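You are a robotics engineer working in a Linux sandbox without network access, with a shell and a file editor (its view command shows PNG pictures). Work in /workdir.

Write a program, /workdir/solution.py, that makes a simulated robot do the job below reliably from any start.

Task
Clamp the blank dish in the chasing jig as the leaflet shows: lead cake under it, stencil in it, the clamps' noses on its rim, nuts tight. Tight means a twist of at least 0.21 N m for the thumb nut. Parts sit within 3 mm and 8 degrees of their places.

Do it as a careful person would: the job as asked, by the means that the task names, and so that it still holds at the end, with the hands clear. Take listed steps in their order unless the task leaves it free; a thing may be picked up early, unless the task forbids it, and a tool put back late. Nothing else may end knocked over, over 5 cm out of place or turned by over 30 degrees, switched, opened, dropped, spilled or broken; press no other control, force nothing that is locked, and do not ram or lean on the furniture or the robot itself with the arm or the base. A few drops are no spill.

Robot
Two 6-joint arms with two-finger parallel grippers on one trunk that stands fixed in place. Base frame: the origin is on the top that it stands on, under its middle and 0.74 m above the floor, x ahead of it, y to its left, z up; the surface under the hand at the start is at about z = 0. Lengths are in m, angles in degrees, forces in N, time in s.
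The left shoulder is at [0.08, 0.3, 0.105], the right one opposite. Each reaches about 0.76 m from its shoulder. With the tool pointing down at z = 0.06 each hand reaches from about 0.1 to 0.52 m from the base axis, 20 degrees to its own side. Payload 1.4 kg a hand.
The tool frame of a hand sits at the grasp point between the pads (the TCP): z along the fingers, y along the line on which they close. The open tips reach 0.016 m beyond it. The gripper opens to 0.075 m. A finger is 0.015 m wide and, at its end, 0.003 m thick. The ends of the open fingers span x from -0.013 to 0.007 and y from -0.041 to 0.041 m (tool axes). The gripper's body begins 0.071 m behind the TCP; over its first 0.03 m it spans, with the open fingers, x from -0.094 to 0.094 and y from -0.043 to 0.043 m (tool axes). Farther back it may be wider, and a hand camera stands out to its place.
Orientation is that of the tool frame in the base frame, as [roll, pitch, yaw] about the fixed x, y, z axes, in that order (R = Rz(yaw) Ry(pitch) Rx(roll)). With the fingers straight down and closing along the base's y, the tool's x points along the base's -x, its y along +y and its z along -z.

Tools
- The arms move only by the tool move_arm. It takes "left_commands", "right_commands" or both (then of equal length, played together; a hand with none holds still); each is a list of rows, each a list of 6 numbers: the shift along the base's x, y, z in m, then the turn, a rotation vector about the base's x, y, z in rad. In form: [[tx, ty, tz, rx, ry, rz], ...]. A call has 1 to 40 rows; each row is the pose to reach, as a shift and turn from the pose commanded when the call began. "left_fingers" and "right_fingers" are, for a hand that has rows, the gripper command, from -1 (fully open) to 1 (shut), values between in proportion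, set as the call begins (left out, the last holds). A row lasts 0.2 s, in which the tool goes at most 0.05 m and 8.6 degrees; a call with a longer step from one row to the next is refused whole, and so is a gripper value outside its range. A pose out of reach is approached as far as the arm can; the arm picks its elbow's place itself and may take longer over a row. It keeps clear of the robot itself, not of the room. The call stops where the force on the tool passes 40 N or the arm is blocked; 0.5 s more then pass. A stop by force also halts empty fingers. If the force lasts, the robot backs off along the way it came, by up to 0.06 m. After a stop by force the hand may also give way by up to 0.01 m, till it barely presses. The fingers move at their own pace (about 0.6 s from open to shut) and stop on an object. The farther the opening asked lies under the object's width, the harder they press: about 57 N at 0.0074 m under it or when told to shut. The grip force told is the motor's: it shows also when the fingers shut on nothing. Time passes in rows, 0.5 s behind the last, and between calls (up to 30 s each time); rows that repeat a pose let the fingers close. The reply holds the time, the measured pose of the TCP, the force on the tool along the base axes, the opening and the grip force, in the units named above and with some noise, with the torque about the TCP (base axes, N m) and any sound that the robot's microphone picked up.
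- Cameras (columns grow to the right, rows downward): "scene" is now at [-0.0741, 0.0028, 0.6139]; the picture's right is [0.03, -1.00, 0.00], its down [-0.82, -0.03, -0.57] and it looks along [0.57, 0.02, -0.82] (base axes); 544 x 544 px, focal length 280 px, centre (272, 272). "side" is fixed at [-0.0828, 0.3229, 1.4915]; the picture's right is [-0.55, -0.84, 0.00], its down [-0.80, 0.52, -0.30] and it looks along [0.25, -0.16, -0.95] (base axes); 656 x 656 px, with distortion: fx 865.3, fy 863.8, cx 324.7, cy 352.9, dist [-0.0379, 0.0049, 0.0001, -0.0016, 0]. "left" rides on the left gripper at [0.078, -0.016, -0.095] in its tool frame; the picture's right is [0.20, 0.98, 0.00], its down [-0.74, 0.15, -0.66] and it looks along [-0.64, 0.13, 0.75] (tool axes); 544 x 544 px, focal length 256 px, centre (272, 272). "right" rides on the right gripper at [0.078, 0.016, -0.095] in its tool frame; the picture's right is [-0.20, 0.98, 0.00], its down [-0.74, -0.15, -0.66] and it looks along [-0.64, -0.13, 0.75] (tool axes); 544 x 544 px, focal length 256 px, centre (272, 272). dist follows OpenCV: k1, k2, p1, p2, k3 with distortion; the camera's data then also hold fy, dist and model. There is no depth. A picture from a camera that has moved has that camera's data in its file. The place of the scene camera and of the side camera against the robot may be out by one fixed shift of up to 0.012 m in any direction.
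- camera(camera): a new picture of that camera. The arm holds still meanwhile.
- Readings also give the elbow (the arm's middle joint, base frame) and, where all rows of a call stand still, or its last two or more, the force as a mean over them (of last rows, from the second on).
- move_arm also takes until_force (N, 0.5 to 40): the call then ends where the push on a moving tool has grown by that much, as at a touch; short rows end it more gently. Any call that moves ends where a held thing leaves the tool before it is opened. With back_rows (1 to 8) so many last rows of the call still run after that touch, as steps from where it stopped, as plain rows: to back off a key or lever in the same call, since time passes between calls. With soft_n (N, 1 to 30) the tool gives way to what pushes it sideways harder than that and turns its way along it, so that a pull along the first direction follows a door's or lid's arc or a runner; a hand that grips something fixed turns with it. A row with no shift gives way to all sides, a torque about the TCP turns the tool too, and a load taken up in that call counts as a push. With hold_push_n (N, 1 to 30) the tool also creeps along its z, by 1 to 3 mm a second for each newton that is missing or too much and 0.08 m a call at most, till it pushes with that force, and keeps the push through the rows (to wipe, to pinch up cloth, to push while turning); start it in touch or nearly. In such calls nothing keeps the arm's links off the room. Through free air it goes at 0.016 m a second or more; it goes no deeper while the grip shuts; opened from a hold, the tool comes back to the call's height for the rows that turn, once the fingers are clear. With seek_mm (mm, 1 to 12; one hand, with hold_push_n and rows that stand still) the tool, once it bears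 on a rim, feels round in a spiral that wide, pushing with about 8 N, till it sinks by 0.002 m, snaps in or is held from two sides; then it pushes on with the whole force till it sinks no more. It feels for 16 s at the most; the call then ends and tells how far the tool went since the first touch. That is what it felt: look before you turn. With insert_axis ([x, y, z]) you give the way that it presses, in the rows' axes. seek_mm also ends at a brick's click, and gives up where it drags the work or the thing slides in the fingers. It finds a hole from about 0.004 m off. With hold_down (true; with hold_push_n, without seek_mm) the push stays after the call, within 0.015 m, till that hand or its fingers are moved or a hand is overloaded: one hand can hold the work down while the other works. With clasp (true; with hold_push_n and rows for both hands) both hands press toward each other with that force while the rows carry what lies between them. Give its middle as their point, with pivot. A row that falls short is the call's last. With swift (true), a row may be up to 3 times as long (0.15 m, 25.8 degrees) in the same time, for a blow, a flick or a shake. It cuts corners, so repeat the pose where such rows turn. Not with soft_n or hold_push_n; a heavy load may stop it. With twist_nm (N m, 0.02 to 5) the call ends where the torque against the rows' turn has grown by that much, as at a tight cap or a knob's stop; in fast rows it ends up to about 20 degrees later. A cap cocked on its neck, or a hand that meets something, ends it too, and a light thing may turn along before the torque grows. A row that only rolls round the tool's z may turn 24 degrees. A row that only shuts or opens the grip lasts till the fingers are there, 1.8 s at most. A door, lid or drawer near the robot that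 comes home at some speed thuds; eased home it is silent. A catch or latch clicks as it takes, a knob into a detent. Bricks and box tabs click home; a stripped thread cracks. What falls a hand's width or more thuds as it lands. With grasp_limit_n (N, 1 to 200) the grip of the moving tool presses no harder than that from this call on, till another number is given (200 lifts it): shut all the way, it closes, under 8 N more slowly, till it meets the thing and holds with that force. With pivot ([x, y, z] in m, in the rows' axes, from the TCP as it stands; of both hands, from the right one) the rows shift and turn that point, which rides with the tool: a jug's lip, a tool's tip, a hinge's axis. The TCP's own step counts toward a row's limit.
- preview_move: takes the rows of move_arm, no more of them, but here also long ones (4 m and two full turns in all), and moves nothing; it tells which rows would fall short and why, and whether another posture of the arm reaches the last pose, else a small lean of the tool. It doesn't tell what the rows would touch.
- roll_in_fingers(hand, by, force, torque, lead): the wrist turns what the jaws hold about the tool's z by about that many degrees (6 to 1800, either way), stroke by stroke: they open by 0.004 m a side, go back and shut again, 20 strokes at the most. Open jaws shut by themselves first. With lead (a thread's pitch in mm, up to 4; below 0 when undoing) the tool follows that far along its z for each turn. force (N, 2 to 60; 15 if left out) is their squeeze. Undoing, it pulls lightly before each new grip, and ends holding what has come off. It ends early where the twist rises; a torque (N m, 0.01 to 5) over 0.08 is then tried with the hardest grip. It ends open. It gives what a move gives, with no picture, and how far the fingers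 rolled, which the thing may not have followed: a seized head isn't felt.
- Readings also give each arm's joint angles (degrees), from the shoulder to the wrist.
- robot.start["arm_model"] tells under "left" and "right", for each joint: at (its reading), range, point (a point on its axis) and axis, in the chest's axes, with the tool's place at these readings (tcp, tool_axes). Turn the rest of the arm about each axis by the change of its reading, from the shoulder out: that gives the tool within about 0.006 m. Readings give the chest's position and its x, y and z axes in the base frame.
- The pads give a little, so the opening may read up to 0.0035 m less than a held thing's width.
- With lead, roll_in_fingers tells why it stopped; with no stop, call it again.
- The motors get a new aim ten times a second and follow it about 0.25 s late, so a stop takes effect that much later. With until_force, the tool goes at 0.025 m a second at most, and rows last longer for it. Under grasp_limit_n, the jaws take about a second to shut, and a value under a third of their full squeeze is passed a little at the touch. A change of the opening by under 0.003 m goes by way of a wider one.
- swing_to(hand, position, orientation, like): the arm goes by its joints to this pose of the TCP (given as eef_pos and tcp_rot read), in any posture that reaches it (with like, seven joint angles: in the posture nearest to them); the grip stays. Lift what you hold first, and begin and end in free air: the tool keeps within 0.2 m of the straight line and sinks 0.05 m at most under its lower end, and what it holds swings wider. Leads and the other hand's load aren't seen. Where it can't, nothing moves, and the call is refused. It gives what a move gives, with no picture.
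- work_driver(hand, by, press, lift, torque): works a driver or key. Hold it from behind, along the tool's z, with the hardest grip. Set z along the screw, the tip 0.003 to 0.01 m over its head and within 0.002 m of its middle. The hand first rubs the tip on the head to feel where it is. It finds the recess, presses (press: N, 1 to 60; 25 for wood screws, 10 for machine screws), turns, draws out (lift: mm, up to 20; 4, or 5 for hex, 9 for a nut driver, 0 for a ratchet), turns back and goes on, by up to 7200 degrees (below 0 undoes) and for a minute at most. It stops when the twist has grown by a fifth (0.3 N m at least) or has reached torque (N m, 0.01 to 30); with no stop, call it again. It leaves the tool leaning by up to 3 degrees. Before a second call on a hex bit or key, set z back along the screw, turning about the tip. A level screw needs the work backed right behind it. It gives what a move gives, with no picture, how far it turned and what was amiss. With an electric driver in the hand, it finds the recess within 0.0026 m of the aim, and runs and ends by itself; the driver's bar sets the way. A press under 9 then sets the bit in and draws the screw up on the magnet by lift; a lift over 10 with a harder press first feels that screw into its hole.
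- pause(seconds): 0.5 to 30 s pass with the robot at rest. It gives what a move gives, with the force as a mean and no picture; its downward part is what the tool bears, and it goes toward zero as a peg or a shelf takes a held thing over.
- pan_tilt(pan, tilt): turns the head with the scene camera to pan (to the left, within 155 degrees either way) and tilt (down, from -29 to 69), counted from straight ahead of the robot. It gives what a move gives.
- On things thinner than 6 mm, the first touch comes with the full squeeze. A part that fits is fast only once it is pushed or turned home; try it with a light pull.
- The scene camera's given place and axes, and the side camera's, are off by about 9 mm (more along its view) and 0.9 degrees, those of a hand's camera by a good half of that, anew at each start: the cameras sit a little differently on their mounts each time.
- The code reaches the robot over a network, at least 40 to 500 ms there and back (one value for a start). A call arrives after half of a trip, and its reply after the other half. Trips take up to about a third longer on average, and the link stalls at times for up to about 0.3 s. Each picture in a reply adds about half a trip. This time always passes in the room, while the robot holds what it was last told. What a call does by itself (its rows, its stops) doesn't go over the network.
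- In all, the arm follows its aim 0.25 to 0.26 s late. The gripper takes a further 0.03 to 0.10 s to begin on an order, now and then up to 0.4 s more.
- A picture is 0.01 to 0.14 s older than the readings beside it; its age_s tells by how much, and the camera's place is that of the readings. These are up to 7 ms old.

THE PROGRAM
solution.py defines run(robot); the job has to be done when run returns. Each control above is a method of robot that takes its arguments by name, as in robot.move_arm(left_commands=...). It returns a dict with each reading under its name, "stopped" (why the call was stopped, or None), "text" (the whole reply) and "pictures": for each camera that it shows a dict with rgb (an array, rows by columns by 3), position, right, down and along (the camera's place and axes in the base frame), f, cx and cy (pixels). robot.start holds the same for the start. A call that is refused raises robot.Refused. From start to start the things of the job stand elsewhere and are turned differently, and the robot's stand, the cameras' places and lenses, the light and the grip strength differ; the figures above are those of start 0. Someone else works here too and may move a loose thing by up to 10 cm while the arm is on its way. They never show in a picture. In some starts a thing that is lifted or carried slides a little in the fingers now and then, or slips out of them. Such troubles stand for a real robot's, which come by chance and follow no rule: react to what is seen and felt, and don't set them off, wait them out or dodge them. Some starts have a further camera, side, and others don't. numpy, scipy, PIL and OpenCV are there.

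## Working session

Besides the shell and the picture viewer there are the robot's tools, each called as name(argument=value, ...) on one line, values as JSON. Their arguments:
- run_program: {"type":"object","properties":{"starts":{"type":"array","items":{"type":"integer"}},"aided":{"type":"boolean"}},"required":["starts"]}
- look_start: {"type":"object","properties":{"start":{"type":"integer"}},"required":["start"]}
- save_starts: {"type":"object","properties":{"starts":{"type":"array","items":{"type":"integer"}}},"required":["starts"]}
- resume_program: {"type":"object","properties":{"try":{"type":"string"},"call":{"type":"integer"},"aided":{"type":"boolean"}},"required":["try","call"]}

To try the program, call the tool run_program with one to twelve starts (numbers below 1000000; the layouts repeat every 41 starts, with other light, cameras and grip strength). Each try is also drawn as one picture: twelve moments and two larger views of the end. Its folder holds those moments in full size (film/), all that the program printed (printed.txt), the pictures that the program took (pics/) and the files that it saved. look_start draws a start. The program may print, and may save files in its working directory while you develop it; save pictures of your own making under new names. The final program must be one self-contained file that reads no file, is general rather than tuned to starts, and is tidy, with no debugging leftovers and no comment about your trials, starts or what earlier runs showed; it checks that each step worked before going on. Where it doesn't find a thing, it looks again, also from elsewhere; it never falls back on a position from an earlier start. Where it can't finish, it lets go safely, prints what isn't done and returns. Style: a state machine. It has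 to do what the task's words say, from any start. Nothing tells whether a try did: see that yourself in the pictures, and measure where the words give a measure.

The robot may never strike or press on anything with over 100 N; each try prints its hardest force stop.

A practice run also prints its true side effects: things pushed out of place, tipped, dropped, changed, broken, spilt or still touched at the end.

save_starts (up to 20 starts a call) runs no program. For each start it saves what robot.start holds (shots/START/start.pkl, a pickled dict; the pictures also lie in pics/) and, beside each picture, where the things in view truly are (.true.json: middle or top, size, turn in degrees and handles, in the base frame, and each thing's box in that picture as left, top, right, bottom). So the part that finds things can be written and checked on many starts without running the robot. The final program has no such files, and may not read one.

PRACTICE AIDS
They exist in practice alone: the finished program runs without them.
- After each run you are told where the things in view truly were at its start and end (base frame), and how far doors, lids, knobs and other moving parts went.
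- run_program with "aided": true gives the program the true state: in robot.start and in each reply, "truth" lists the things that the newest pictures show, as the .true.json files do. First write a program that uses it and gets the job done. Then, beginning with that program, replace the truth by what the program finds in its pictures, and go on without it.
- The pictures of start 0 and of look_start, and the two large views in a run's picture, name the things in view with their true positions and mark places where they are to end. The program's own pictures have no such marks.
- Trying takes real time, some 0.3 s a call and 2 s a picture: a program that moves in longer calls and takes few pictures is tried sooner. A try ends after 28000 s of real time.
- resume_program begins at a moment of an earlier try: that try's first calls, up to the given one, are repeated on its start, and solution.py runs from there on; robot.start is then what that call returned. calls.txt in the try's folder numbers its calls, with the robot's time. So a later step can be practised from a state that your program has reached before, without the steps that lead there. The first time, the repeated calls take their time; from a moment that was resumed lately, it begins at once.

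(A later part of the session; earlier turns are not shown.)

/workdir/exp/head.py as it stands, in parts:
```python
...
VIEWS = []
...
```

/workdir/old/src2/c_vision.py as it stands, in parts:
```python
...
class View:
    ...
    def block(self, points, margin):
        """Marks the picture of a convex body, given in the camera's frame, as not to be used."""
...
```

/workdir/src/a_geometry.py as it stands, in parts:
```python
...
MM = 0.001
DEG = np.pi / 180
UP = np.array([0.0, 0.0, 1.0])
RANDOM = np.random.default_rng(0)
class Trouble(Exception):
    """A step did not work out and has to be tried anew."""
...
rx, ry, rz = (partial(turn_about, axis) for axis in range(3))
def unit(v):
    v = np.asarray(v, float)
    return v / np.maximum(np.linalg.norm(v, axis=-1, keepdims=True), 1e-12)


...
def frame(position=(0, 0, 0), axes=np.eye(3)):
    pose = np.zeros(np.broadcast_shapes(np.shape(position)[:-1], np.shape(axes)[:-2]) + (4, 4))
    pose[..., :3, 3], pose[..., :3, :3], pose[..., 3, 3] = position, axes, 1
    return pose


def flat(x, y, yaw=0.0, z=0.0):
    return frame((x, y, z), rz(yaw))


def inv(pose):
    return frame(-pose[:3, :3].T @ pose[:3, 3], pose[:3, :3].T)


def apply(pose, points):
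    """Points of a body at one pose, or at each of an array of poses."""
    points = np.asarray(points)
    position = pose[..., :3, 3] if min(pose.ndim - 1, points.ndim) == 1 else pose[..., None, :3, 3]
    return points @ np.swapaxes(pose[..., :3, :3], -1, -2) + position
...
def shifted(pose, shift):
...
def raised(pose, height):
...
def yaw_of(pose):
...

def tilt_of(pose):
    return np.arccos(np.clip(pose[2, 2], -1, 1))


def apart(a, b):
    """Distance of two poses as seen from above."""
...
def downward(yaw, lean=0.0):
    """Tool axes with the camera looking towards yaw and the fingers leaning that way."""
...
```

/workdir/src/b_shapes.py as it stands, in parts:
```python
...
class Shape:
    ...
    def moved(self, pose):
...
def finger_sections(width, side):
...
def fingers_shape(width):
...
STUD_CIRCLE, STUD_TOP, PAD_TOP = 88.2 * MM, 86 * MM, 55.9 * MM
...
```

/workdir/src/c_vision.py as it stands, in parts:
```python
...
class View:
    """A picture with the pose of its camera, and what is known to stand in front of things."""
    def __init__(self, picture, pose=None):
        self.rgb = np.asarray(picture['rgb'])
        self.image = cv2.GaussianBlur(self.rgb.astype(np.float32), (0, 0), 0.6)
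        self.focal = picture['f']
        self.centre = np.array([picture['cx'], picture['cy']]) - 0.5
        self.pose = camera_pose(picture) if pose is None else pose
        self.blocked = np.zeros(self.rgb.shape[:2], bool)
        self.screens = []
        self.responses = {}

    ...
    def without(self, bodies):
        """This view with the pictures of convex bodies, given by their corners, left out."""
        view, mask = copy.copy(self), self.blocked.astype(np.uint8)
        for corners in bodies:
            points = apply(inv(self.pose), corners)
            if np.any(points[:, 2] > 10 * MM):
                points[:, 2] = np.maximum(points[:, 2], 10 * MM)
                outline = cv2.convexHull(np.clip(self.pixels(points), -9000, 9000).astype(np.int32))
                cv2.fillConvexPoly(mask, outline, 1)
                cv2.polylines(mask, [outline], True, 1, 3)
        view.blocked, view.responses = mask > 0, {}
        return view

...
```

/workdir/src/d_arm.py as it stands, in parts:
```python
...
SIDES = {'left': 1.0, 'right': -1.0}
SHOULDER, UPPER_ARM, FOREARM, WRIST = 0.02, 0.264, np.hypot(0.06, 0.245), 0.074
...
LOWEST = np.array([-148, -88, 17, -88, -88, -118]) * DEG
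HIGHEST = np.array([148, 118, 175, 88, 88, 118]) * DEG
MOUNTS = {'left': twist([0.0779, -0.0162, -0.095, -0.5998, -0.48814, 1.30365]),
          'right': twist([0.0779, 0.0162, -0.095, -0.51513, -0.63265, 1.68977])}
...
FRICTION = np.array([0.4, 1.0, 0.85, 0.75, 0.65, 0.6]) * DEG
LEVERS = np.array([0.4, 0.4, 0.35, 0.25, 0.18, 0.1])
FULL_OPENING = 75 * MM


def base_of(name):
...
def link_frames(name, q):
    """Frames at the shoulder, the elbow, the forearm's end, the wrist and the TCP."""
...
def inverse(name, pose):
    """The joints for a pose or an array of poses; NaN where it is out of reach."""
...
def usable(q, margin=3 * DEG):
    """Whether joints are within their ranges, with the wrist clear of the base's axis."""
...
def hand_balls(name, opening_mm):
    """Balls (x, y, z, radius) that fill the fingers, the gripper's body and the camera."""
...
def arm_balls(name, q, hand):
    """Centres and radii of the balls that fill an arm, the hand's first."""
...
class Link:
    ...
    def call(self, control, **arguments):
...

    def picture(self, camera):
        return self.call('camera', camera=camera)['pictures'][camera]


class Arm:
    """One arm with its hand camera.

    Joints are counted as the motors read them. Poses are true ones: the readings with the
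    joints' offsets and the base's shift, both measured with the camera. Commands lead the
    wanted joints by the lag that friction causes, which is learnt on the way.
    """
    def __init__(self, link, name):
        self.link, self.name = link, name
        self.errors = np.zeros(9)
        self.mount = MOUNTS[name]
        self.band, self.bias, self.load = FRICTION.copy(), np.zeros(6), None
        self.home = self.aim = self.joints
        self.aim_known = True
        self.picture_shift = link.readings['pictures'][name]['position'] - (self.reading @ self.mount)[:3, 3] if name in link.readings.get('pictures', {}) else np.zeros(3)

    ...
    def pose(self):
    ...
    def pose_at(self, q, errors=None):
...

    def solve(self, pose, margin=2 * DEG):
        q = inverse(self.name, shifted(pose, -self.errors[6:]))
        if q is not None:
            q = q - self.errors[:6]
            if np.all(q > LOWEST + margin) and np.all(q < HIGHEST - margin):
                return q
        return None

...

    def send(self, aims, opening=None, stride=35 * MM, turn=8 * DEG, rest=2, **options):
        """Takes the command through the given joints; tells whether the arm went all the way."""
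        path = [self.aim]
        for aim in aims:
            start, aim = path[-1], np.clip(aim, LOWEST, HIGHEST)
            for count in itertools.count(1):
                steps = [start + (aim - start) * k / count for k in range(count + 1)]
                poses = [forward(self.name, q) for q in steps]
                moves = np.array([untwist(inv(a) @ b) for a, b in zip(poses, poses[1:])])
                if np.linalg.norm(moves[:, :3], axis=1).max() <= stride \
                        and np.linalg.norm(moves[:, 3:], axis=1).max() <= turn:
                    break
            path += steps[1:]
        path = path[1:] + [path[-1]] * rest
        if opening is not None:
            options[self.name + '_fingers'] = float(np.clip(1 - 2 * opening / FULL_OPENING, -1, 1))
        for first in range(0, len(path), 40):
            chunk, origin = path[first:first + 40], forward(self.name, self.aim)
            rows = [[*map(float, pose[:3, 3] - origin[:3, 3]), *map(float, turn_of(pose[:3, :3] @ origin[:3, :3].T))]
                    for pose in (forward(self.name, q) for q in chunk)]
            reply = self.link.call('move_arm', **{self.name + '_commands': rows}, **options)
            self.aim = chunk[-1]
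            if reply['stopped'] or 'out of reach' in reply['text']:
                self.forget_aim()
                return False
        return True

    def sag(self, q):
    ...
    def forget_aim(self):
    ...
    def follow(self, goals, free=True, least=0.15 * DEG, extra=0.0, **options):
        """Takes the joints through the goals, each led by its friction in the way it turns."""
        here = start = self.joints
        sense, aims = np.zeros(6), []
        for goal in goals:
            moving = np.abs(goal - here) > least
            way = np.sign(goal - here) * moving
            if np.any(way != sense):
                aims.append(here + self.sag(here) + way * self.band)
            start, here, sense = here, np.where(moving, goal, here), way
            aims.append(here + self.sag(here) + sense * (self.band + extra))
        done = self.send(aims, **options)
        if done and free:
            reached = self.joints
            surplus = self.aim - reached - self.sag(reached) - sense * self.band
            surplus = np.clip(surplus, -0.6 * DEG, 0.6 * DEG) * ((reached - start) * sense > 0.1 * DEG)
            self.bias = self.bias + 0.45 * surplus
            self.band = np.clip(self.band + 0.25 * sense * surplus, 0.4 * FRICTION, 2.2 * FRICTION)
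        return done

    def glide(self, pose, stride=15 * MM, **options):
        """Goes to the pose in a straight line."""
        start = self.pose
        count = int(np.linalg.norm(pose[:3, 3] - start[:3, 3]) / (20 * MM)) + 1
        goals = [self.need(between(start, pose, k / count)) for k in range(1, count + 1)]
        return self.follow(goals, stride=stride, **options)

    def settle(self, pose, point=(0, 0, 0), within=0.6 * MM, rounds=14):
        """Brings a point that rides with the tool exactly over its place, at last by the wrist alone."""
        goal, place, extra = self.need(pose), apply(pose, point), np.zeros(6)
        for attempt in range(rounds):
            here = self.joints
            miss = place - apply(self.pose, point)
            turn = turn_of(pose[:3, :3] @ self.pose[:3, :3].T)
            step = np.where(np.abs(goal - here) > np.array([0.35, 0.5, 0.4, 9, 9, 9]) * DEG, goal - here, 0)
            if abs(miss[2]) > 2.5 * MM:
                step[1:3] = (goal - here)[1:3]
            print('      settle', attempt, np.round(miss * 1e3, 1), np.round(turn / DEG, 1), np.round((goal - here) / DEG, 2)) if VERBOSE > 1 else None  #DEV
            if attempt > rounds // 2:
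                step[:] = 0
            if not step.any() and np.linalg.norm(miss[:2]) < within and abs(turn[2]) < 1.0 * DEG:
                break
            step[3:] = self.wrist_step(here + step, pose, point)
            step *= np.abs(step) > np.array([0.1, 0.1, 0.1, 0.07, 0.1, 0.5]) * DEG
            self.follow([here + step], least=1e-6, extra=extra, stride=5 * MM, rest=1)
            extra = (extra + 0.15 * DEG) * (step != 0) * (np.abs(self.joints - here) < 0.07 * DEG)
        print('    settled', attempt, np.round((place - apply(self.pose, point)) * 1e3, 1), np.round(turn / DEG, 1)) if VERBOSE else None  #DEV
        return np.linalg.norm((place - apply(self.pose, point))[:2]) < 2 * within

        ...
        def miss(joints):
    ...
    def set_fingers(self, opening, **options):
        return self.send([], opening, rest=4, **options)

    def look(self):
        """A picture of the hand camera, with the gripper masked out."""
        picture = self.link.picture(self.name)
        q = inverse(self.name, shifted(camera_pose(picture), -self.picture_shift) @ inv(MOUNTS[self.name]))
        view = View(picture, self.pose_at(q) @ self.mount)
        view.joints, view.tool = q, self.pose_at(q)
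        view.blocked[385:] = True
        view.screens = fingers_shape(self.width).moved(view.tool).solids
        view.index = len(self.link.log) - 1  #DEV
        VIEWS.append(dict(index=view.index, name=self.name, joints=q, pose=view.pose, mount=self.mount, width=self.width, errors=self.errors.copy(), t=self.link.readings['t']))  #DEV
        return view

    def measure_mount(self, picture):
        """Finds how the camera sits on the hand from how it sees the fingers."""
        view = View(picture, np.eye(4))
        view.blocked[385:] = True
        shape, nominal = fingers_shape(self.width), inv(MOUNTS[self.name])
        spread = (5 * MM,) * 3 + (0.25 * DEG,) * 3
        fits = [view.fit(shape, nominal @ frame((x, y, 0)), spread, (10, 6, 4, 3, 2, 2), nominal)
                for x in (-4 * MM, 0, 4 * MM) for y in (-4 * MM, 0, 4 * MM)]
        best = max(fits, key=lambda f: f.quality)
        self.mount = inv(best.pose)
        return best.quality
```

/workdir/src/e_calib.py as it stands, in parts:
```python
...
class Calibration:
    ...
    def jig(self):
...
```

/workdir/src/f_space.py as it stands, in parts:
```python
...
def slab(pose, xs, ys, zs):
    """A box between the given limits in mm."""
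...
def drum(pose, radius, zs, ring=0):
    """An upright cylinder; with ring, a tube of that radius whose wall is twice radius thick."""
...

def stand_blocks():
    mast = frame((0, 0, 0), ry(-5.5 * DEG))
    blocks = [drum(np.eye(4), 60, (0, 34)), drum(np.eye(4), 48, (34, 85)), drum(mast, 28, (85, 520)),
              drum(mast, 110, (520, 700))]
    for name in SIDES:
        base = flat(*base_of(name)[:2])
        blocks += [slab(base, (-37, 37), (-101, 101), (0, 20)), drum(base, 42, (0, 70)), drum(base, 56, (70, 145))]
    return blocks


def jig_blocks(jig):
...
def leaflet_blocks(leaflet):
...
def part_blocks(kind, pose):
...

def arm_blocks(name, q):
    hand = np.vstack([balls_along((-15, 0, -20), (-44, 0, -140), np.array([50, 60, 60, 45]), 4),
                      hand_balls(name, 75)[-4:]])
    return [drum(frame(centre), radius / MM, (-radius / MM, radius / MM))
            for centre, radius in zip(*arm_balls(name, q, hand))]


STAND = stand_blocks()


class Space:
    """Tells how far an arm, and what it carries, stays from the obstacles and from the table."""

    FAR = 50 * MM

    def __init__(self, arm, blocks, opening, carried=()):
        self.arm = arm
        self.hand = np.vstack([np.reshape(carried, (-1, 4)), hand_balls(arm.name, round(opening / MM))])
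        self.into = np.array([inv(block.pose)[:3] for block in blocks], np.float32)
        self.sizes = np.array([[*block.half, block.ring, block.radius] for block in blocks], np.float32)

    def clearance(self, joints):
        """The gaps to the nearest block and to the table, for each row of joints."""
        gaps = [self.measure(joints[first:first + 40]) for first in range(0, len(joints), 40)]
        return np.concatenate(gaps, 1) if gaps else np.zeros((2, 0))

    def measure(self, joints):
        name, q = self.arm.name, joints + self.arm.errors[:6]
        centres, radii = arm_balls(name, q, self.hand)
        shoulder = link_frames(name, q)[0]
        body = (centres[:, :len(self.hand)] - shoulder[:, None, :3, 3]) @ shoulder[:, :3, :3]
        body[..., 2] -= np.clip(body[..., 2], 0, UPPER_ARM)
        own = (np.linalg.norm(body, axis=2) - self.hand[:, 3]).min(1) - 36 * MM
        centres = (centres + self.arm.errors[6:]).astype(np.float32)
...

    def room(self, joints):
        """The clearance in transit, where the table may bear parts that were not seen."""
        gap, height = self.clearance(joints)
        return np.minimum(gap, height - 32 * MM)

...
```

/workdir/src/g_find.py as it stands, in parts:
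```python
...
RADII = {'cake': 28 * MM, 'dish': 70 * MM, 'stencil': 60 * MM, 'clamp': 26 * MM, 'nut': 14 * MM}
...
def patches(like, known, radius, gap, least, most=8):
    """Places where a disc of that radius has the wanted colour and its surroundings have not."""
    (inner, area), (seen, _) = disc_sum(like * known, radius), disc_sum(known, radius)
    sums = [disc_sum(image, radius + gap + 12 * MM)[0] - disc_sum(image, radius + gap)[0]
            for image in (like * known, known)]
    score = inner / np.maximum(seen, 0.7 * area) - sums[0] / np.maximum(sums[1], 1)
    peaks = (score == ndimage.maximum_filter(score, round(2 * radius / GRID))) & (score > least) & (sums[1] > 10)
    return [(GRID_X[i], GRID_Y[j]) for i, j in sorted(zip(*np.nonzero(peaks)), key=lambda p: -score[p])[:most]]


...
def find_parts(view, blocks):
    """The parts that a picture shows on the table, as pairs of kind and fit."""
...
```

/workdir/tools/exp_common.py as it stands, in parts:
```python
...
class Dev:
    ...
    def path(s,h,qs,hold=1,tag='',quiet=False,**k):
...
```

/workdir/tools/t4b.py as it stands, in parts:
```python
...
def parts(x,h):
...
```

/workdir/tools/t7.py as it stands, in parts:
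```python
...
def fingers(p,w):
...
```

```bash
cd /workdir && python3 - <<'E'
s=open('src/d_arm.py').read()
a=s.index('    def solve(self'); b=s.index('    def send(')
s=s[:a]+'''    def joints_for(self, pose):
        return inverse(self.name, shifted(pose, -self.errors[6:])) - self.errors[:6]

    def need(self, pose):
        q = self.joints_for(pose)
        if not usable(q, 0.3 * DEG):
            raise Trouble(f'the {self.name} arm does not reach {np.round(pose[:3, 3], 3)}')
        return q

'''+s[b:]
s=s.replace('''        """Takes the command through the given joints; tells whether the arm went all the way."""''','''        """Takes the command through the given joints."""''')
s=s.replace('''                self.forget_aim()
                return False
        return True
''','''                self.forget_aim()
                raise Trouble(f"the {self.name} arm stopped: {reply['stopped'] or 'out of reach'}")
''')
s=s.replace('''        done = self.send(aims, **options)
        if done and free:''','''        self.send(aims, **options)
        if free:''').replace('''2.2 * FRICTION)
        return done
''','''2.2 * FRICTION)
''').replace("        return self.follow(goals, stride=stride, **options)","        self.follow(goals, stride=stride, **options)").replace("        return self.send([], opening, rest=4, **options)","        self.send([], opening, rest=4, **options)")
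s=s.replace("within=0.6 * MM, rounds=14):","within=0.6 * MM, level=2.5 * MM, rounds=14):").replace("if abs(miss[2]) > 2.5 * MM:","if abs(miss[2]) > level:")
s=s.replace("self.picture_shift = link.readings['pictures'][name]['position'] - (self.reading @ self.mount)[:3, 3] if name in link.readings.get('pictures', {}) else np.zeros(3)",
"self.mount_quality = 0.0\n        self.picture_shift = np.zeros(3)")
a=s.index('    def measure_mount(')
s=s[:a]+'''    def measure_mount(self, picture):
        """Finds how the camera sits on the hand from how it sees the fingers."""
        view = View(picture, np.eye(4))
        view.blocked[GRIPPER_ROW:] = True
        shape, nominal = fingers_shape(self.width), inv(MOUNTS[self.name])
        spread = (5 * MM,) * 3 + (0.25 * DEG,) * 3
        for x, y in itertools.product((-4 * MM, 0, 4 * MM), repeat=2):
            fit = view.fit(shape, nominal @ frame((x, y, 0)), spread, (10, 6, 4, 3, 2, 2), nominal)
            if fit.quality > self.mount_quality:
                self.mount, self.mount_quality = inv(fit.pose), fit.quality


'''
s=s.replace("view.blocked[385:] = True","view.blocked[GRIPPER_ROW:] = True").replace("FULL_OPENING = 75 * MM\n","FULL_OPENING = 75 * MM\nGRIPPER_ROW = 385\n")
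s=s.replace("""        view = View(picture, self.pose_at(q) @ self.mount)
        view.joints""","""        if self.mount_quality < 0.85 and self.width > 0.9 * FULL_OPENING:
            self.measure_mount(picture)
        view = View(picture, self.pose_at(q) @ self.mount)
        view.joints""")
s=s.replace("""        view.screens = fingers_shape(self.width).moved(view.tool).solids
""","""        view.screens = fingers_shape(self.width).moved(view.tool).solids
        view.fingers = [apply(view.tool, np.vstack(pair)) for side in (1, -1)
                        for pair in itertools.pairwise(finger_sections(self.width, side))]
""")
s=s.replace("""    def picture(self, camera):
        return self.call('camera', camera=camera)['pictures'][camera]
""","""    def picture(self, camera):
        return self.call('camera', camera=camera)['pictures'][camera]

    def scene(self, pan, tilt):
        self.call('pan_tilt', pan=float(np.clip(pan / DEG, -150, 150)), tilt=float(np.clip(tilt / DEG, 0, 68)))
        view = View(self.picture('scene'))
        view.index = len(self.log) - 1  #DEV
        VIEWS.append(dict(index=view.index, name='scene', pose=view.pose, t=self.readings['t']))  #DEV
        return view
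""")
s=s.replace("        self.picture_shift = np.zeros(3)","""        picture = link.readings.get('pictures', {}).get(name) or link.picture(name)
        self.picture_shift = picture['position'] - (self.reading @ self.mount)[:3, 3]
        self.measure_mount(picture)""")
open('src/d_arm.py','w').write(s)
s=open('src/c_vision.py').read()
s=s.replace("        self.screens = []\n","        self.screens, self.fingers = [], []\n").replace("        for corners in bodies:\n","        for corners in bodies + self.fingers:\n")
open('src/c_vision.py','w').write(s)
s=open('src/g_find.py').read()
s=s.replace("score = inner / np.maximum(seen, 0.7 * area)","score = inner / np.maximum(seen, 0.6 * area)")
open('src/g_find.py','w').write(s)
s=open('src/f_space.py').read()
a=s.index('def arm_blocks('); b=s.index('STAND =')
s=s[:a]+'''def arm_blocks(name, q):
    shoulder, elbow, forearm, _, tool = link_frames(name, q)
    return [drum(shoulder, 38, (-30, 220)), drum(elbow @ frame(axes=rx(90 * DEG)), 50, (-48, 48)),
            slab(elbow, (-100, -22), (-45, 45), (-30, 285)), slab(forearm, (-92, 38), (-38, 38), (0, 112)),
            drum(tool @ frame((-44 * MM, 0, 0)), 42, (-180, -100)), slab(tool, (-96, 8), (-62, 62), (-105, -45)),
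            slab(tool, (-60, 8), (-52, 52), (-45, 16)), slab(tool, (8, 100), (-34, 34), (-130, -80))]


'''+s[b:]
open('src/f_space.py','w').write(s)
E
cat > src/h_plan.py <<'E'
# ---------------------------------------------------------------- planning

Seat = namedtuple('Seat', 'kind pose')
Grip = namedtuple('Grip', 'tool width opening cost')
Plan = namedtuple('Plan', 'cost arm grip tool spot')
Stroke = namedtuple('Stroke', 'arm grip turns')

STUDS = [flat(0, 0, turn * DEG) @ flat(STUD_CIRCLE, 0, np.pi) for turn in (0, 120, 240)]
SEATS = [Seat(kind, frame(height * MM * UP)) for kind, height in (('cake', 16), ('dish', 25.5), ('stencil', 34))] \
    + [Seat(kind, raised(stud, height * MM)) for kind, height in (('clamp', 56), ('nut', 76)) for stud in STUDS]
TURNS = frame(axes=rz(np.arange(0, 360, 15) * DEG))
PAD = np.array([-2.0, 0.0, 8.0]) * MM
HOVER = 55 * MM
RELAY_COST = 6.0

# Where a part is gripped, in mm: y, height of the fingertips, heading, its width, the opening, extra cost.
GRIP_SITES = {'cake': [(0, 3, 0, 55, 75, 0)],
              'dish': [(y, 13, 0, 4.5, 28, 0) for y in (-67, 67)],
              'stencil': [(0, 20, 0, 20.5, 42, 0)],
              'clamp': [(0, 3, heading, 19.5, 35, 0) for heading in (0, 180)]
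              + [(0, 3, heading, 50.5, 68, 3) for heading in (-90, 90)],
              'nut': [(0, 3.5, 0, 26.3, 43, 0)]}


def grip_at(site, lean):
    y, height, heading, width, opening, cost = site
    axes = downward(heading * DEG, lean * DEG)
    lowest = ((finger_sections(0, 1)[0] - PAD) @ axes[2]).min()
    tool = frame((0, y * MM, height * MM - lowest), axes) @ frame(-PAD)
    return Grip(tool, width * MM, opening * MM, cost + (lean / 20) ** 2)


GRIPS = {kind: [grip_at(site, lean) for site in sites for lean in (-40, -30, -20, -10, 0, 10, 20, 28, 35, 42, 48, 54)]
         for kind, sites in GRIP_SITES.items()}


def alike(kind, pose):
    """The poses in which a part lies as it does at the given one."""
    return pose[..., None, :, :] @ (TURNS[:1] if kind == 'clamp' else TURNS)


def backed(tool, height):
    """The tool lifted off its work, and drawn back a little where it reaches far over the table."""
    along = tool[..., :3, 2] * [1, 1, 0]
    slanted = (np.linalg.norm(along, axis=-1) > 0.4) & (tool[..., 2, 3] < 45 * MM)
    return shifted(tool, height * (UP - 0.6 * along * slanted[..., None]))


def posture_cost(q):
    margins = np.maximum(np.minimum(q - LOWEST, HIGHEST - q), 1e-3)
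    cost = ((4 * DEG / margins) ** 2).sum(-1) + (q[..., 4] / DEG / 50) ** 2 + (q[..., 5] / DEG / 130) ** 2
    return np.where(usable(q), cost + (12 * DEG / margins[..., 2]) ** 2, np.inf)


def holding_costs(arm, grips, poses, blocks=None):
    """What it costs to hold a part at each pose with each grip; without blocks, by reach alone."""
    costs = []
    for grip in grips:
        tools = poses @ grip.tool
        low, high = arm.joints_for(tools), arm.joints_for(backed(tools, HOVER))
        cost = (posture_cost(low) + posture_cost(high)) / 2 + grip.cost
        able = np.isfinite(cost)
        if blocks is not None and able.any():
            space = Space(arm, blocks, grip.opening)
            gap, height = space.clearance(low[able])
            gap = np.minimum(gap, space.clearance(high[able])[0] - 3 * MM)
            cost[able] += np.where((gap > 1.5 * MM) & (height > 0.5 * MM), (7 * MM / np.maximum(gap, 1e-6)) ** 2, np.inf)
        costs.append(cost)
    return np.array(costs)


def relay_spots(world, part):
    """Free places on the bench around the jig."""
    local = np.array(list(itertools.product(np.arange(-0.28, 0.26, 0.035), np.arange(-0.47, 0.48, 0.035), [0.0])))
    places = apply(world.jig, local)
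    return frame(places[gaps(world.blocks(but=part), places + 8 * MM * UP) > RADII[part.kind] + 25 * MM])


def plan_move(world, part, goal):
    """The cheapest way to take a part to its goal, straight or by putting it down and gripping anew."""
    kind, poses, picks, puts = part.kind, alike(part.kind, part.pose), {}, {}
    blocks = {arm: world.blocks(but=part, mover=arm) for arm in world.arms}
    for arm in world.arms:
        costs = holding_costs(arm, GRIPS[kind], poses, blocks[arm])
        finals = holding_costs(arm, GRIPS[kind], alike(kind, goal), blocks[arm]).min(1)
        for index, (grip, cost, final) in enumerate(zip(GRIPS[kind], costs, finals)):
            tools = poses @ grip.tool
            cost = cost + 0.3 * np.linalg.norm(np.nan_to_num(arm.joints_for(backed(tools, HOVER))) - arm.joints, axis=1)
            if np.isfinite(cost.min()):
                picks[arm, index] = Plan(cost.min(), arm, grip, tools[cost.argmin()], None)
            if np.isfinite(final) and (kind != 'clamp' or grip.width < 30 * MM):
                puts[arm, index] = final
    plans = [picks[key]._replace(cost=picks[key].cost + puts[key]) for key in picks if key in puts]
    best = min(plans, key=lambda plan: plan.cost, default=Plan(np.inf, None, None, None, None))
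    if not picks or not puts or best.cost < RELAY_COST + min(p.cost for p in picks.values()) + min(puts.values()):
        return best

    def relay_costs(spots, checked):
        """For each spot and turn, the cost of coming by it, and for each pick that of getting there."""
        turned = spots[:, None] @ TURNS
        stay = {(arm, index): holding_costs(arm, [GRIPS[kind][index]], turned, blocks[arm] if checked else None)[0]
                for arm, index in {**picks, **puts}}
        first = np.array([picks[key].cost + stay[key] for key in picks])
        second = np.min([puts[key] + stay[key] for key in puts], 0)
        detour = sum(np.linalg.norm(spots[:, :2, 3] - end[:2, 3], axis=1) for end in (part.pose, goal))
        second = second if kind == 'clamp' else second.min(1, keepdims=True)
        return first.min(0) + second + RELAY_COST + 2 * detour[:, None], first

    spots = relay_spots(world, part)
    hopes = relay_costs(spots, False)[0].min(1)
    for tried, index in enumerate(np.argsort(hopes)):
        if hopes[index] + 0.2 * tried >= best.cost:
            break
        (totals,), first = relay_costs(spots[index:index + 1], True)
        turn = totals.argmin()
        if totals[turn] < best.cost:
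            pick = list(picks.values())[first[:, 0, turn].argmin()]
            best = pick._replace(cost=totals[turn], spot=spots[index] @ TURNS[turn])
    return best


def plan_stroke(world, nut):
    """The arm, the grip and the headings, in clockwise order, that turn a nut best."""
    turns, options = np.arange(360, -360, -5) * DEG, []
    poses = frame(nut.pose[:3, 3], rz(turns))
    for arm in world.arms:
        blocks = world.blocks(but=nut, mover=arm)
        for lean in range(-30, 36, 5):
            grip = grip_at((0, 0, 0, 26.3, 44, 0), lean)
            q = arm.joints_for(poses @ grip.tool)
            able = usable(q, 5 * DEG) & usable(arm.joints_for(raised(poses @ grip.tool, 20 * MM)), 1 * DEG) \
                & (q[:, 2] > 30 * DEG)
            able[able] = Space(arm, blocks, grip.opening).clearance(q[able])[0] > 4.5 * MM
            for (run,) in ndimage.find_objects(ndimage.label(able)[0]):
                spare = max(run.stop - run.start - 41, 0) // 2
                run = slice(run.start + spare, run.stop - spare)
                options.append((5 * (run.stop - run.start) - 2.5 * abs(lean), Stroke(arm, grip, turns[run])))
    options = [option for option in options if len(option[1].turns) > 6]
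    if not options:
        raise Trouble('no arm can turn the nut')
    return max(options, key=lambda option: option[0])[1]


def viewpoints(space, target, near, far, count=2500):
    """Free joints from which the hand's camera has the target in the open part of its picture."""
    arm, (x, y, _) = space.arm, target - base_of(space.arm.name)
    heading, lean, roll = RANDOM.uniform([-100, -30, -20], [100, 45, 20], (count, 3)).T * DEG
    axes = downward(np.arctan2(y, x) + heading, lean) @ rx(roll)
    sight = unit(RANDOM.uniform([-0.2, -0.5, 1], [0.2, -0.25, 1], (count, 3))) * RANDOM.uniform(near, far, (count, 1))
    q = arm.joints_for(frame(target - np.einsum('nij,nj->ni', axes, apply(arm.mount, sight)), axes))
    q = q[usable(q, 6 * DEG) & (q[:, 2] > 35 * DEG)][:300]
    return q[space.room(q) > 30 * MM]


E
python3 - <<'E'
s=open('/workdir/src/f_space.py').read()
a=s.index('def stand_blocks(')
s=s[:a]+'''def gaps(blocks, points):
    """The distance from each point to the nearest of the blocks."""
    into = np.array([inv(block.pose)[:3] for block in blocks], np.float32)
    sizes = np.array([[*block.half, block.ring, block.radius] for block in blocks], np.float32)
    local = points.astype(np.float32) @ into[:, :, :3].reshape(-1, 3).T + into[:, :, 3].ravel()
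    beyond = np.abs(local.reshape(*points.shape[:-1], -1, 3)) - sizes[:, :3]
    side = np.sqrt(np.maximum(beyond[..., 0], 0) ** 2 + np.maximum(beyond[..., 1], 0) ** 2)
    side, height = np.abs(side - sizes[:, 3]) - sizes[:, 4], beyond[..., 2]
    return np.where((side > 0) & (height > 0), np.sqrt(side ** 2 + height ** 2), np.maximum(side, height)).min(-1)


'''+s[a:]
a=s.index('    FAR = 50'); b=s.index('    def room(')
s=s[:a]+'''    def __init__(self, arm, blocks, opening, carried=()):
        self.arm, self.blocks = arm, blocks
        self.hand = np.vstack([np.reshape(carried, (-1, 4)), hand_balls(arm.name, round(opening / MM))])

    def clearance(self, joints):
        """The gaps to the nearest block or the own upper arm, and to the table, for each row of joints."""
        if not len(joints):
            return np.zeros((2, 0))
        name, q = self.arm.name, joints + self.arm.errors[:6]
        centres, radii = arm_balls(name, q, self.hand)
        shoulder = link_frames(name, q)[0]
        hand = (centres[:, :len(self.hand)] - shoulder[:, None, :3, 3]) @ shoulder[:, :3, :3]
        hand[..., 2] -= np.clip(hand[..., 2], 0, UPPER_ARM)
        own = (np.linalg.norm(hand, axis=2) - self.hand[:, 3]).min(1) - 36 * MM
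        centres += self.arm.errors[6:]
        return np.array([np.minimum((gaps(self.blocks, centres) - radii).min(1), own), (centres[..., 2] - radii).min(1)])

'''+s[b:]
open('/workdir/src/f_space.py','w').write(s)
E
cat > src/i_world.py <<'E'
# ---------------------------------------------------------------- what is known

TUCKED = np.array([0, -25, 100, 80, 0, 0]) * DEG


class Part:
    def __init__(self, kind, pose, distance):
        self.kind, self.pose, self.distance = kind, pose, distance
        self.seat, self.turned, self.tight, self.failures = None, 0.0, False, 0


class World:
    """The places of the jig, the leaflet and the parts, as last seen."""

    def __init__(self, arms):
        self.arms, self.parts = arms, []
        self.jig = self.leaflet = None
        self.parking = {arm: np.r_[arm.joints[0], TUCKED[1:]] for arm in arms}

    def fixtures(self):
        blocks = list(STAND)
        if self.jig is not None:
            blocks += jig_blocks(self.jig) + [slab(self.jig, (425, 900), (-2000, 2000), (0, 2000))]
        return blocks + (leaflet_blocks(self.leaflet) if self.leaflet is not None else [])

    def blocks(self, but=None, mover=None):
        """The obstacles for an arm, with the other one parked."""
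        blocks = self.fixtures()
        for part in self.parts:
            blocks += part_blocks(part.kind, part.pose) if part is not but else []
        for arm in self.arms:
            blocks += arm_blocks(arm.name, self.parking[arm]) if mover not in (None, arm) else []
        return blocks

    def in_the_way(self, looker=None):
        """What a camera may see apart from the table and the loose parts."""
        blocks = [block for block in self.fixtures() if block is not STAND[HEAD]]
        for arm in self.arms:
            blocks += arm_blocks(arm.name, arm.joints + arm.errors[:6]) if arm is not looker else []
        return blocks

    def loose(self, kind):
        return [part for part in self.parts if part.kind == kind and part.seat is None]

    def seated(self, index):
        return next((part for part in self.parts if part.seat == index), None)

    def take_in(self, view, looker=None, keep=None):
        """Adds the parts that a picture shows, unless they were seen from nearer by."""
        for kind, fit in find_parts(view, self.in_the_way(looker)):
            distance = np.linalg.norm(view.pose[:3, 3] - fit.pose[:3, 3])
            same = [part for part in self.parts if apart(part.pose, fit.pose)
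                    < max(RADII[kind], RADII[part.kind]) + 0.02 * max(distance, part.distance)]
            if all(part is not keep and part.seat is None and distance < part.distance for part in same):
                self.parts = [part for part in self.parts if part not in same] + [Part(kind, level(fit.pose), distance)]


E
python3 - <<'E'
s=open('/workdir/src/a_geometry.py').read()
s=s.replace('def tilt_of(pose):','''def level(pose):
    return frame(pose[:3, 3], rz(yaw_of(pose)))


def tilt_of(pose):''')
open('/workdir/src/a_geometry.py','w').write(s)
s=open('/workdir/src/f_space.py').read()
s=s.replace("STAND = stand_blocks()","STAND, HEAD = stand_blocks(), 3")
open('/workdir/src/f_space.py','w').write(s)
s=open('/workdir/src/d_arm.py').read()
s=s.replace("level=2.5 * MM","upright=2.5 * MM").replace("abs(miss[2]) > level","abs(miss[2]) > upright")
open('/workdir/src/d_arm.py','w').write(s)
E
cat > tools/t15.py <<'E'
import sys; sys.path.insert(0,'tools')
from an import *
import time
NAMES={'lead cake':'cake','blank dish':'dish','scale stencil':'stencil','strap clamp':'clamp','thumb nut':'nut'}
L=pickle.load(open('v/layouts.pkl','rb'))
class FA(Arm):
    def __init__(s,name): s.name=name; s.errors=np.zeros(9); s.mount=MOUNTS[name]; s.q=np.r_[70*DEG*SIDES[name],TUCKED[1:]]
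    joints=property(lambda s:s.q)
def lean_of(g): return round(np.arcsin(np.linalg.norm(g.tool[:2,2]))/DEG*np.sign(-g.tool[2,0]))
def world_of(st):
    arms=[FA(n) for n in SIDES]; w=World(arms); w.jig=L[st]['J']; t=L[st]['leaf']; w.leaflet=flat(*t['centre'][:2],(t['yaw']+90)*DEG) if t['centre'][0] else w.jig@flat(0.3,0)
    w.parts=[Part(NAMES[t['name']],flat(*t['centre'][:2],(t['yaw']+180)*DEG),0.3) for t in L[st]['things'] if t['name'] in NAMES]
    return w
if __name__=='__main__':
  for st in map(int,sys.argv[1:]):
    w=world_of(st); out=[]; t0=time.time()
    for i,seat in enumerate(SEATS):
        goal=w.jig@seat.pose; c=w.loose(seat.kind)
        if not c: out.append('?'); w.parts.append(Part(seat.kind,goal,0)); w.parts[-1].seat=i; continue
        plan,part=min(((plan_move(w,p,goal),p) for p in c),key=lambda x:x[0].cost)
        if plan.arm is None: out.append('NONE-%s%s'%(seat.kind,np.round(part.pose[:2,3],2)))
        else:
            o='%s:%s%d/%.0f'%(seat.kind[:2],plan.arm.name[0],lean_of(plan.grip),plan.cost)
            if plan.spot is not None:
                part.pose=plan.spot; p2=plan_move(w,part,goal); o+='>%s%d%s'%(p2.arm.name[0],lean_of(p2.grip),'' if p2.spot is None else '!!')
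            out.append(o)
        part.pose=goal; part.seat=i
        if seat.kind=='nut':
            try: s=plan_stroke(w,part); out.append('[%s%d %d]'%(s.arm.name[0],lean_of(s.grip),5*len(s.turns)-5))
            except Trouble: out.append('NOSTROKE')
    print(st,*out,'%.0fs'%(time.time()-t0),flush=True)
E
export OMP_NUM_THREADS=1 OPENBLAS_NUM_THREADS=1; python3 tools/t15.py $(seq 0 15) > v/d.txt 2>&1 & python3 tools/t15.py $(seq 16 30) > v/n.txt 2>&1; wait; cat v/d.txt v/n.txt
```

```text
0 ca:l10/7 di:l0/1 st:l10/1 cl:r20/5 cl:r20/5 cl:r10/3 nu:r20/3 [l15 155] nu:l10/2 [l0 205] nu:r10/2 [r0 205] 4s
1 ca:l10/6 di:l0/1 st:l42/11 cl:l10/3 cl:l0/4 cl:r-20/12>l0 nu:l10/2 [l5 200] nu:l10/2 [l0 205] nu:l10/2 [l0 200] 5s
2 ca:r10/7 di:r0/1 st:r28/5 cl:r10/2 cl:r0/2 cl:r0/3 nu:r10/1 [r0 200] nu:r0/1 [r0 200] nu:r28/5 [r0 200] 3s
3 ca:l10/7 di:l0/1 st:l0/1 cl:r28/7 cl:r-10/5 cl:r0/3 nu:r28/5 [l15 150] nu:r20/3 [l0 205] nu:r10/1 [r0 205] 5s
4 ca:l10/6 di:l0/1 st:l20/3 cl:r0/10>l10 cl:r0/9>l0 cl:r10/3 nu:l10/2 [l0 200] nu:l10/2 [l0 200] nu:r20/3 [l0 205] 6s
5 ca:l35/11 di:l0/1 st:l48/13 cl:l10/3 cl:l0/3 cl:l0/3 nu:l20/3 [l10 180] nu:l10/2 [l0 200] nu:l0/1 [l0 205] 4s
6 ca:l35/11 di:l0/1 st:l20/3 cl:l10/4 cl:l0/3 NONE-clamp[0.23 0.  ] nu:l10/2 [l5 205] nu:l10/2 [l0 205] nu:l10/2 [l0 200] 5s
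7 ca:l10/6 di:l0/1 st:l28/5 cl:l10/3 cl:l0/3 cl:r0/10>l0 nu:l10/2 [l0 205] nu:l0/1 [l0 205] nu:l0/2 [l0 205] 6s
8 ca:l10/6 di:r0/1 st:l20/3 cl:r10/3 cl:r10/3 cl:r0/10>r0 nu:r20/3 [r5 205] nu:r10/2 [l0 205] nu:r0/1 [r0 205] 3s
9 ca:l10/7 di:l10/1 st:l20/3 cl:r0/10>r10 cl:r0/3 ? nu:r10/2 [r5 205] nu:l10/2 [l0 205] nu:r20/4 [r0 205] 4s
10 ca:l10/6 di:l0/1 st:l0/1 cl:l10/3 cl:l0/3 cl:r10/11>l0 nu:l0/1 [l0 200] nu:l0/1 [l0 205] nu:l10/2 [l-5 200] 5s
11 ca:r20/8 di:r0/1 st:l28/5 cl:r10/2 cl:r0/3 cl:r0/4 nu:r10/1 [r0 205] nu:r0/1 [r0 205] nu:r0/2 [r0 205] 4s
12 ca:l10/6 di:l0/1 st:l10/1 cl:l10/3 cl:l0/3 cl:l0/3 nu:l10/1 [l0 205] nu:l0/1 [l0 205] nu:l10/2 [l0 200] 4s
13 ca:l10/6 di:l0/1 st:l0/1 cl:l10/3 cl:l0/3 cl:r0/10>l0 nu:l0/1 [l0 200] nu:l10/2 [l-5 205] nu:r20/3 [l0 200] 6s
14 ca:l10/6 di:l0/1 st:l20/3 cl:r28/6 cl:r-10/5 cl:r0/3 nu:l20/4 [l15 155] nu:r20/3 [l0 205] nu:r10/2 [r0 205] 4s
15 ca:l28/11 di:l0/1 NONE-stencil[0.77 0.32] cl:l10/3 cl:l10/3 cl:l20/5 nu:l10/2 [l5 200] nu:l10/2 [l0 205] nu:l-10/3 [l0 205] 4s
16 ca:l10/6 di:l0/1 st:l35/8 cl:l10/4 cl:l0/3 cl:r20/4 nu:l10/2 [l5 205] nu:l0/2 [l0 205] nu:l0/2 [l0 205] 5s
17 ca:l10/6 di:l0/0 st:l0/1 cl:l0/5 cl:l0/3 cl:l-20/7 nu:l10/2 [l0 205] nu:l28/6 [l0 205] nu:r20/3 [l0 205] 5s
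18 ca:l10/6 di:l0/1 st:l10/1 cl:r0/10>l10 cl:r0/10>l0 cl:r20/12>l0 nu:l10/2 [l0 200] nu:l28/5 [l0 200] nu:r-10/3 [l0 205] 7s
19 ca:r28/9 di:r0/1 st:r28/5 cl:r10/3 cl:r0/3 cl:r28/20>r0 nu:r10/1 [r0 205] nu:r0/2 [r0 205] nu:r0/2 [r0 200] 4s
20 ca:l20/7 di:l0/1 NONE-stencil[0.75 0.47] cl:l20/4 cl:l0/3 cl:l-20/11>l0 nu:l20/3 [l10 155] nu:l10/3 [l0 205] nu:l20/3 [l0 205] 4s
21 ca:l10/6 di:l0/1 st:l28/5 cl:l20/5 cl:r0/9>l0 cl:r28/21>r10 nu:l10/2 [l0 200] nu:l20/3 [l0 200] nu:r20/3 [l0 205] 5s
22 ca:l10/6 di:l0/1 st:l10/1 cl:l10/3 cl:l10/3 cl:l20/5 nu:l10/2 [l0 200] nu:l10/2 [l0 200] nu:l10/2 [l0 200] 4s
23 ca:l20/7 di:l0/1 st:l42/10 cl:l10/3 cl:l0/3 cl:r0/9>l0 nu:l10/2 [l5 205] nu:l0/2 [l0 205] nu:l0/3 [l0 205] 5s
24 ca:l10/6 di:l0/1 st:l10/1 cl:l20/4 cl:l0/3 cl:r0/3 nu:r20/3 [l15 135] nu:r20/3 [l0 205] nu:r10/1 [r0 205] 3s
25 ca:l10/6 di:l0/1 st:l28/5 cl:l20/4 cl:r0/10>l0 cl:r10/2 nu:r28/5 [l15 150] nu:r20/3 [l0 205] nu:r10/1 [r0 205] 5s
26 ca:l10/6 di:l0/1 st:l28/5 cl:l10/3 cl:l10/3 cl:r20/6 nu:l10/2 [l0 205] nu:l10/2 [l0 200] nu:l10/2 [l0 205] 4s
27 ca:l10/7 di:l0/1 st:l0/1 cl:l10/4 cl:l0/2 cl:r0/10>l0 nu:l10/2 [l0 205] nu:l0/1 [l0 200] nu:l20/3 [l0 200] 6s
28 ca:l10/7 di:l0/1 st:l20/3 cl:l10/2 cl:l-10/4 cl:l10/4 nu:l10/2 [l0 200] nu:l0/1 [l0 200] nu:l28/5 [l0 200] 3s
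29 ca:l10/6 di:l0/1 st:l28/5 cl:l10/3 cl:l20/5 cl:r0/10>l0 nu:l20/3 [l5 200] nu:l20/4 [l0 200] nu:r10/2 [r0 205] 4s
30 ca:l10/6 di:l0/1 st:l10/1 cl:r28/6 cl:l0/3 cl:r10/11>r10 nu:l20/3 [l15 135] nu:r20/3 [l0 205] nu:r10/1 [r0 205] 4s
```

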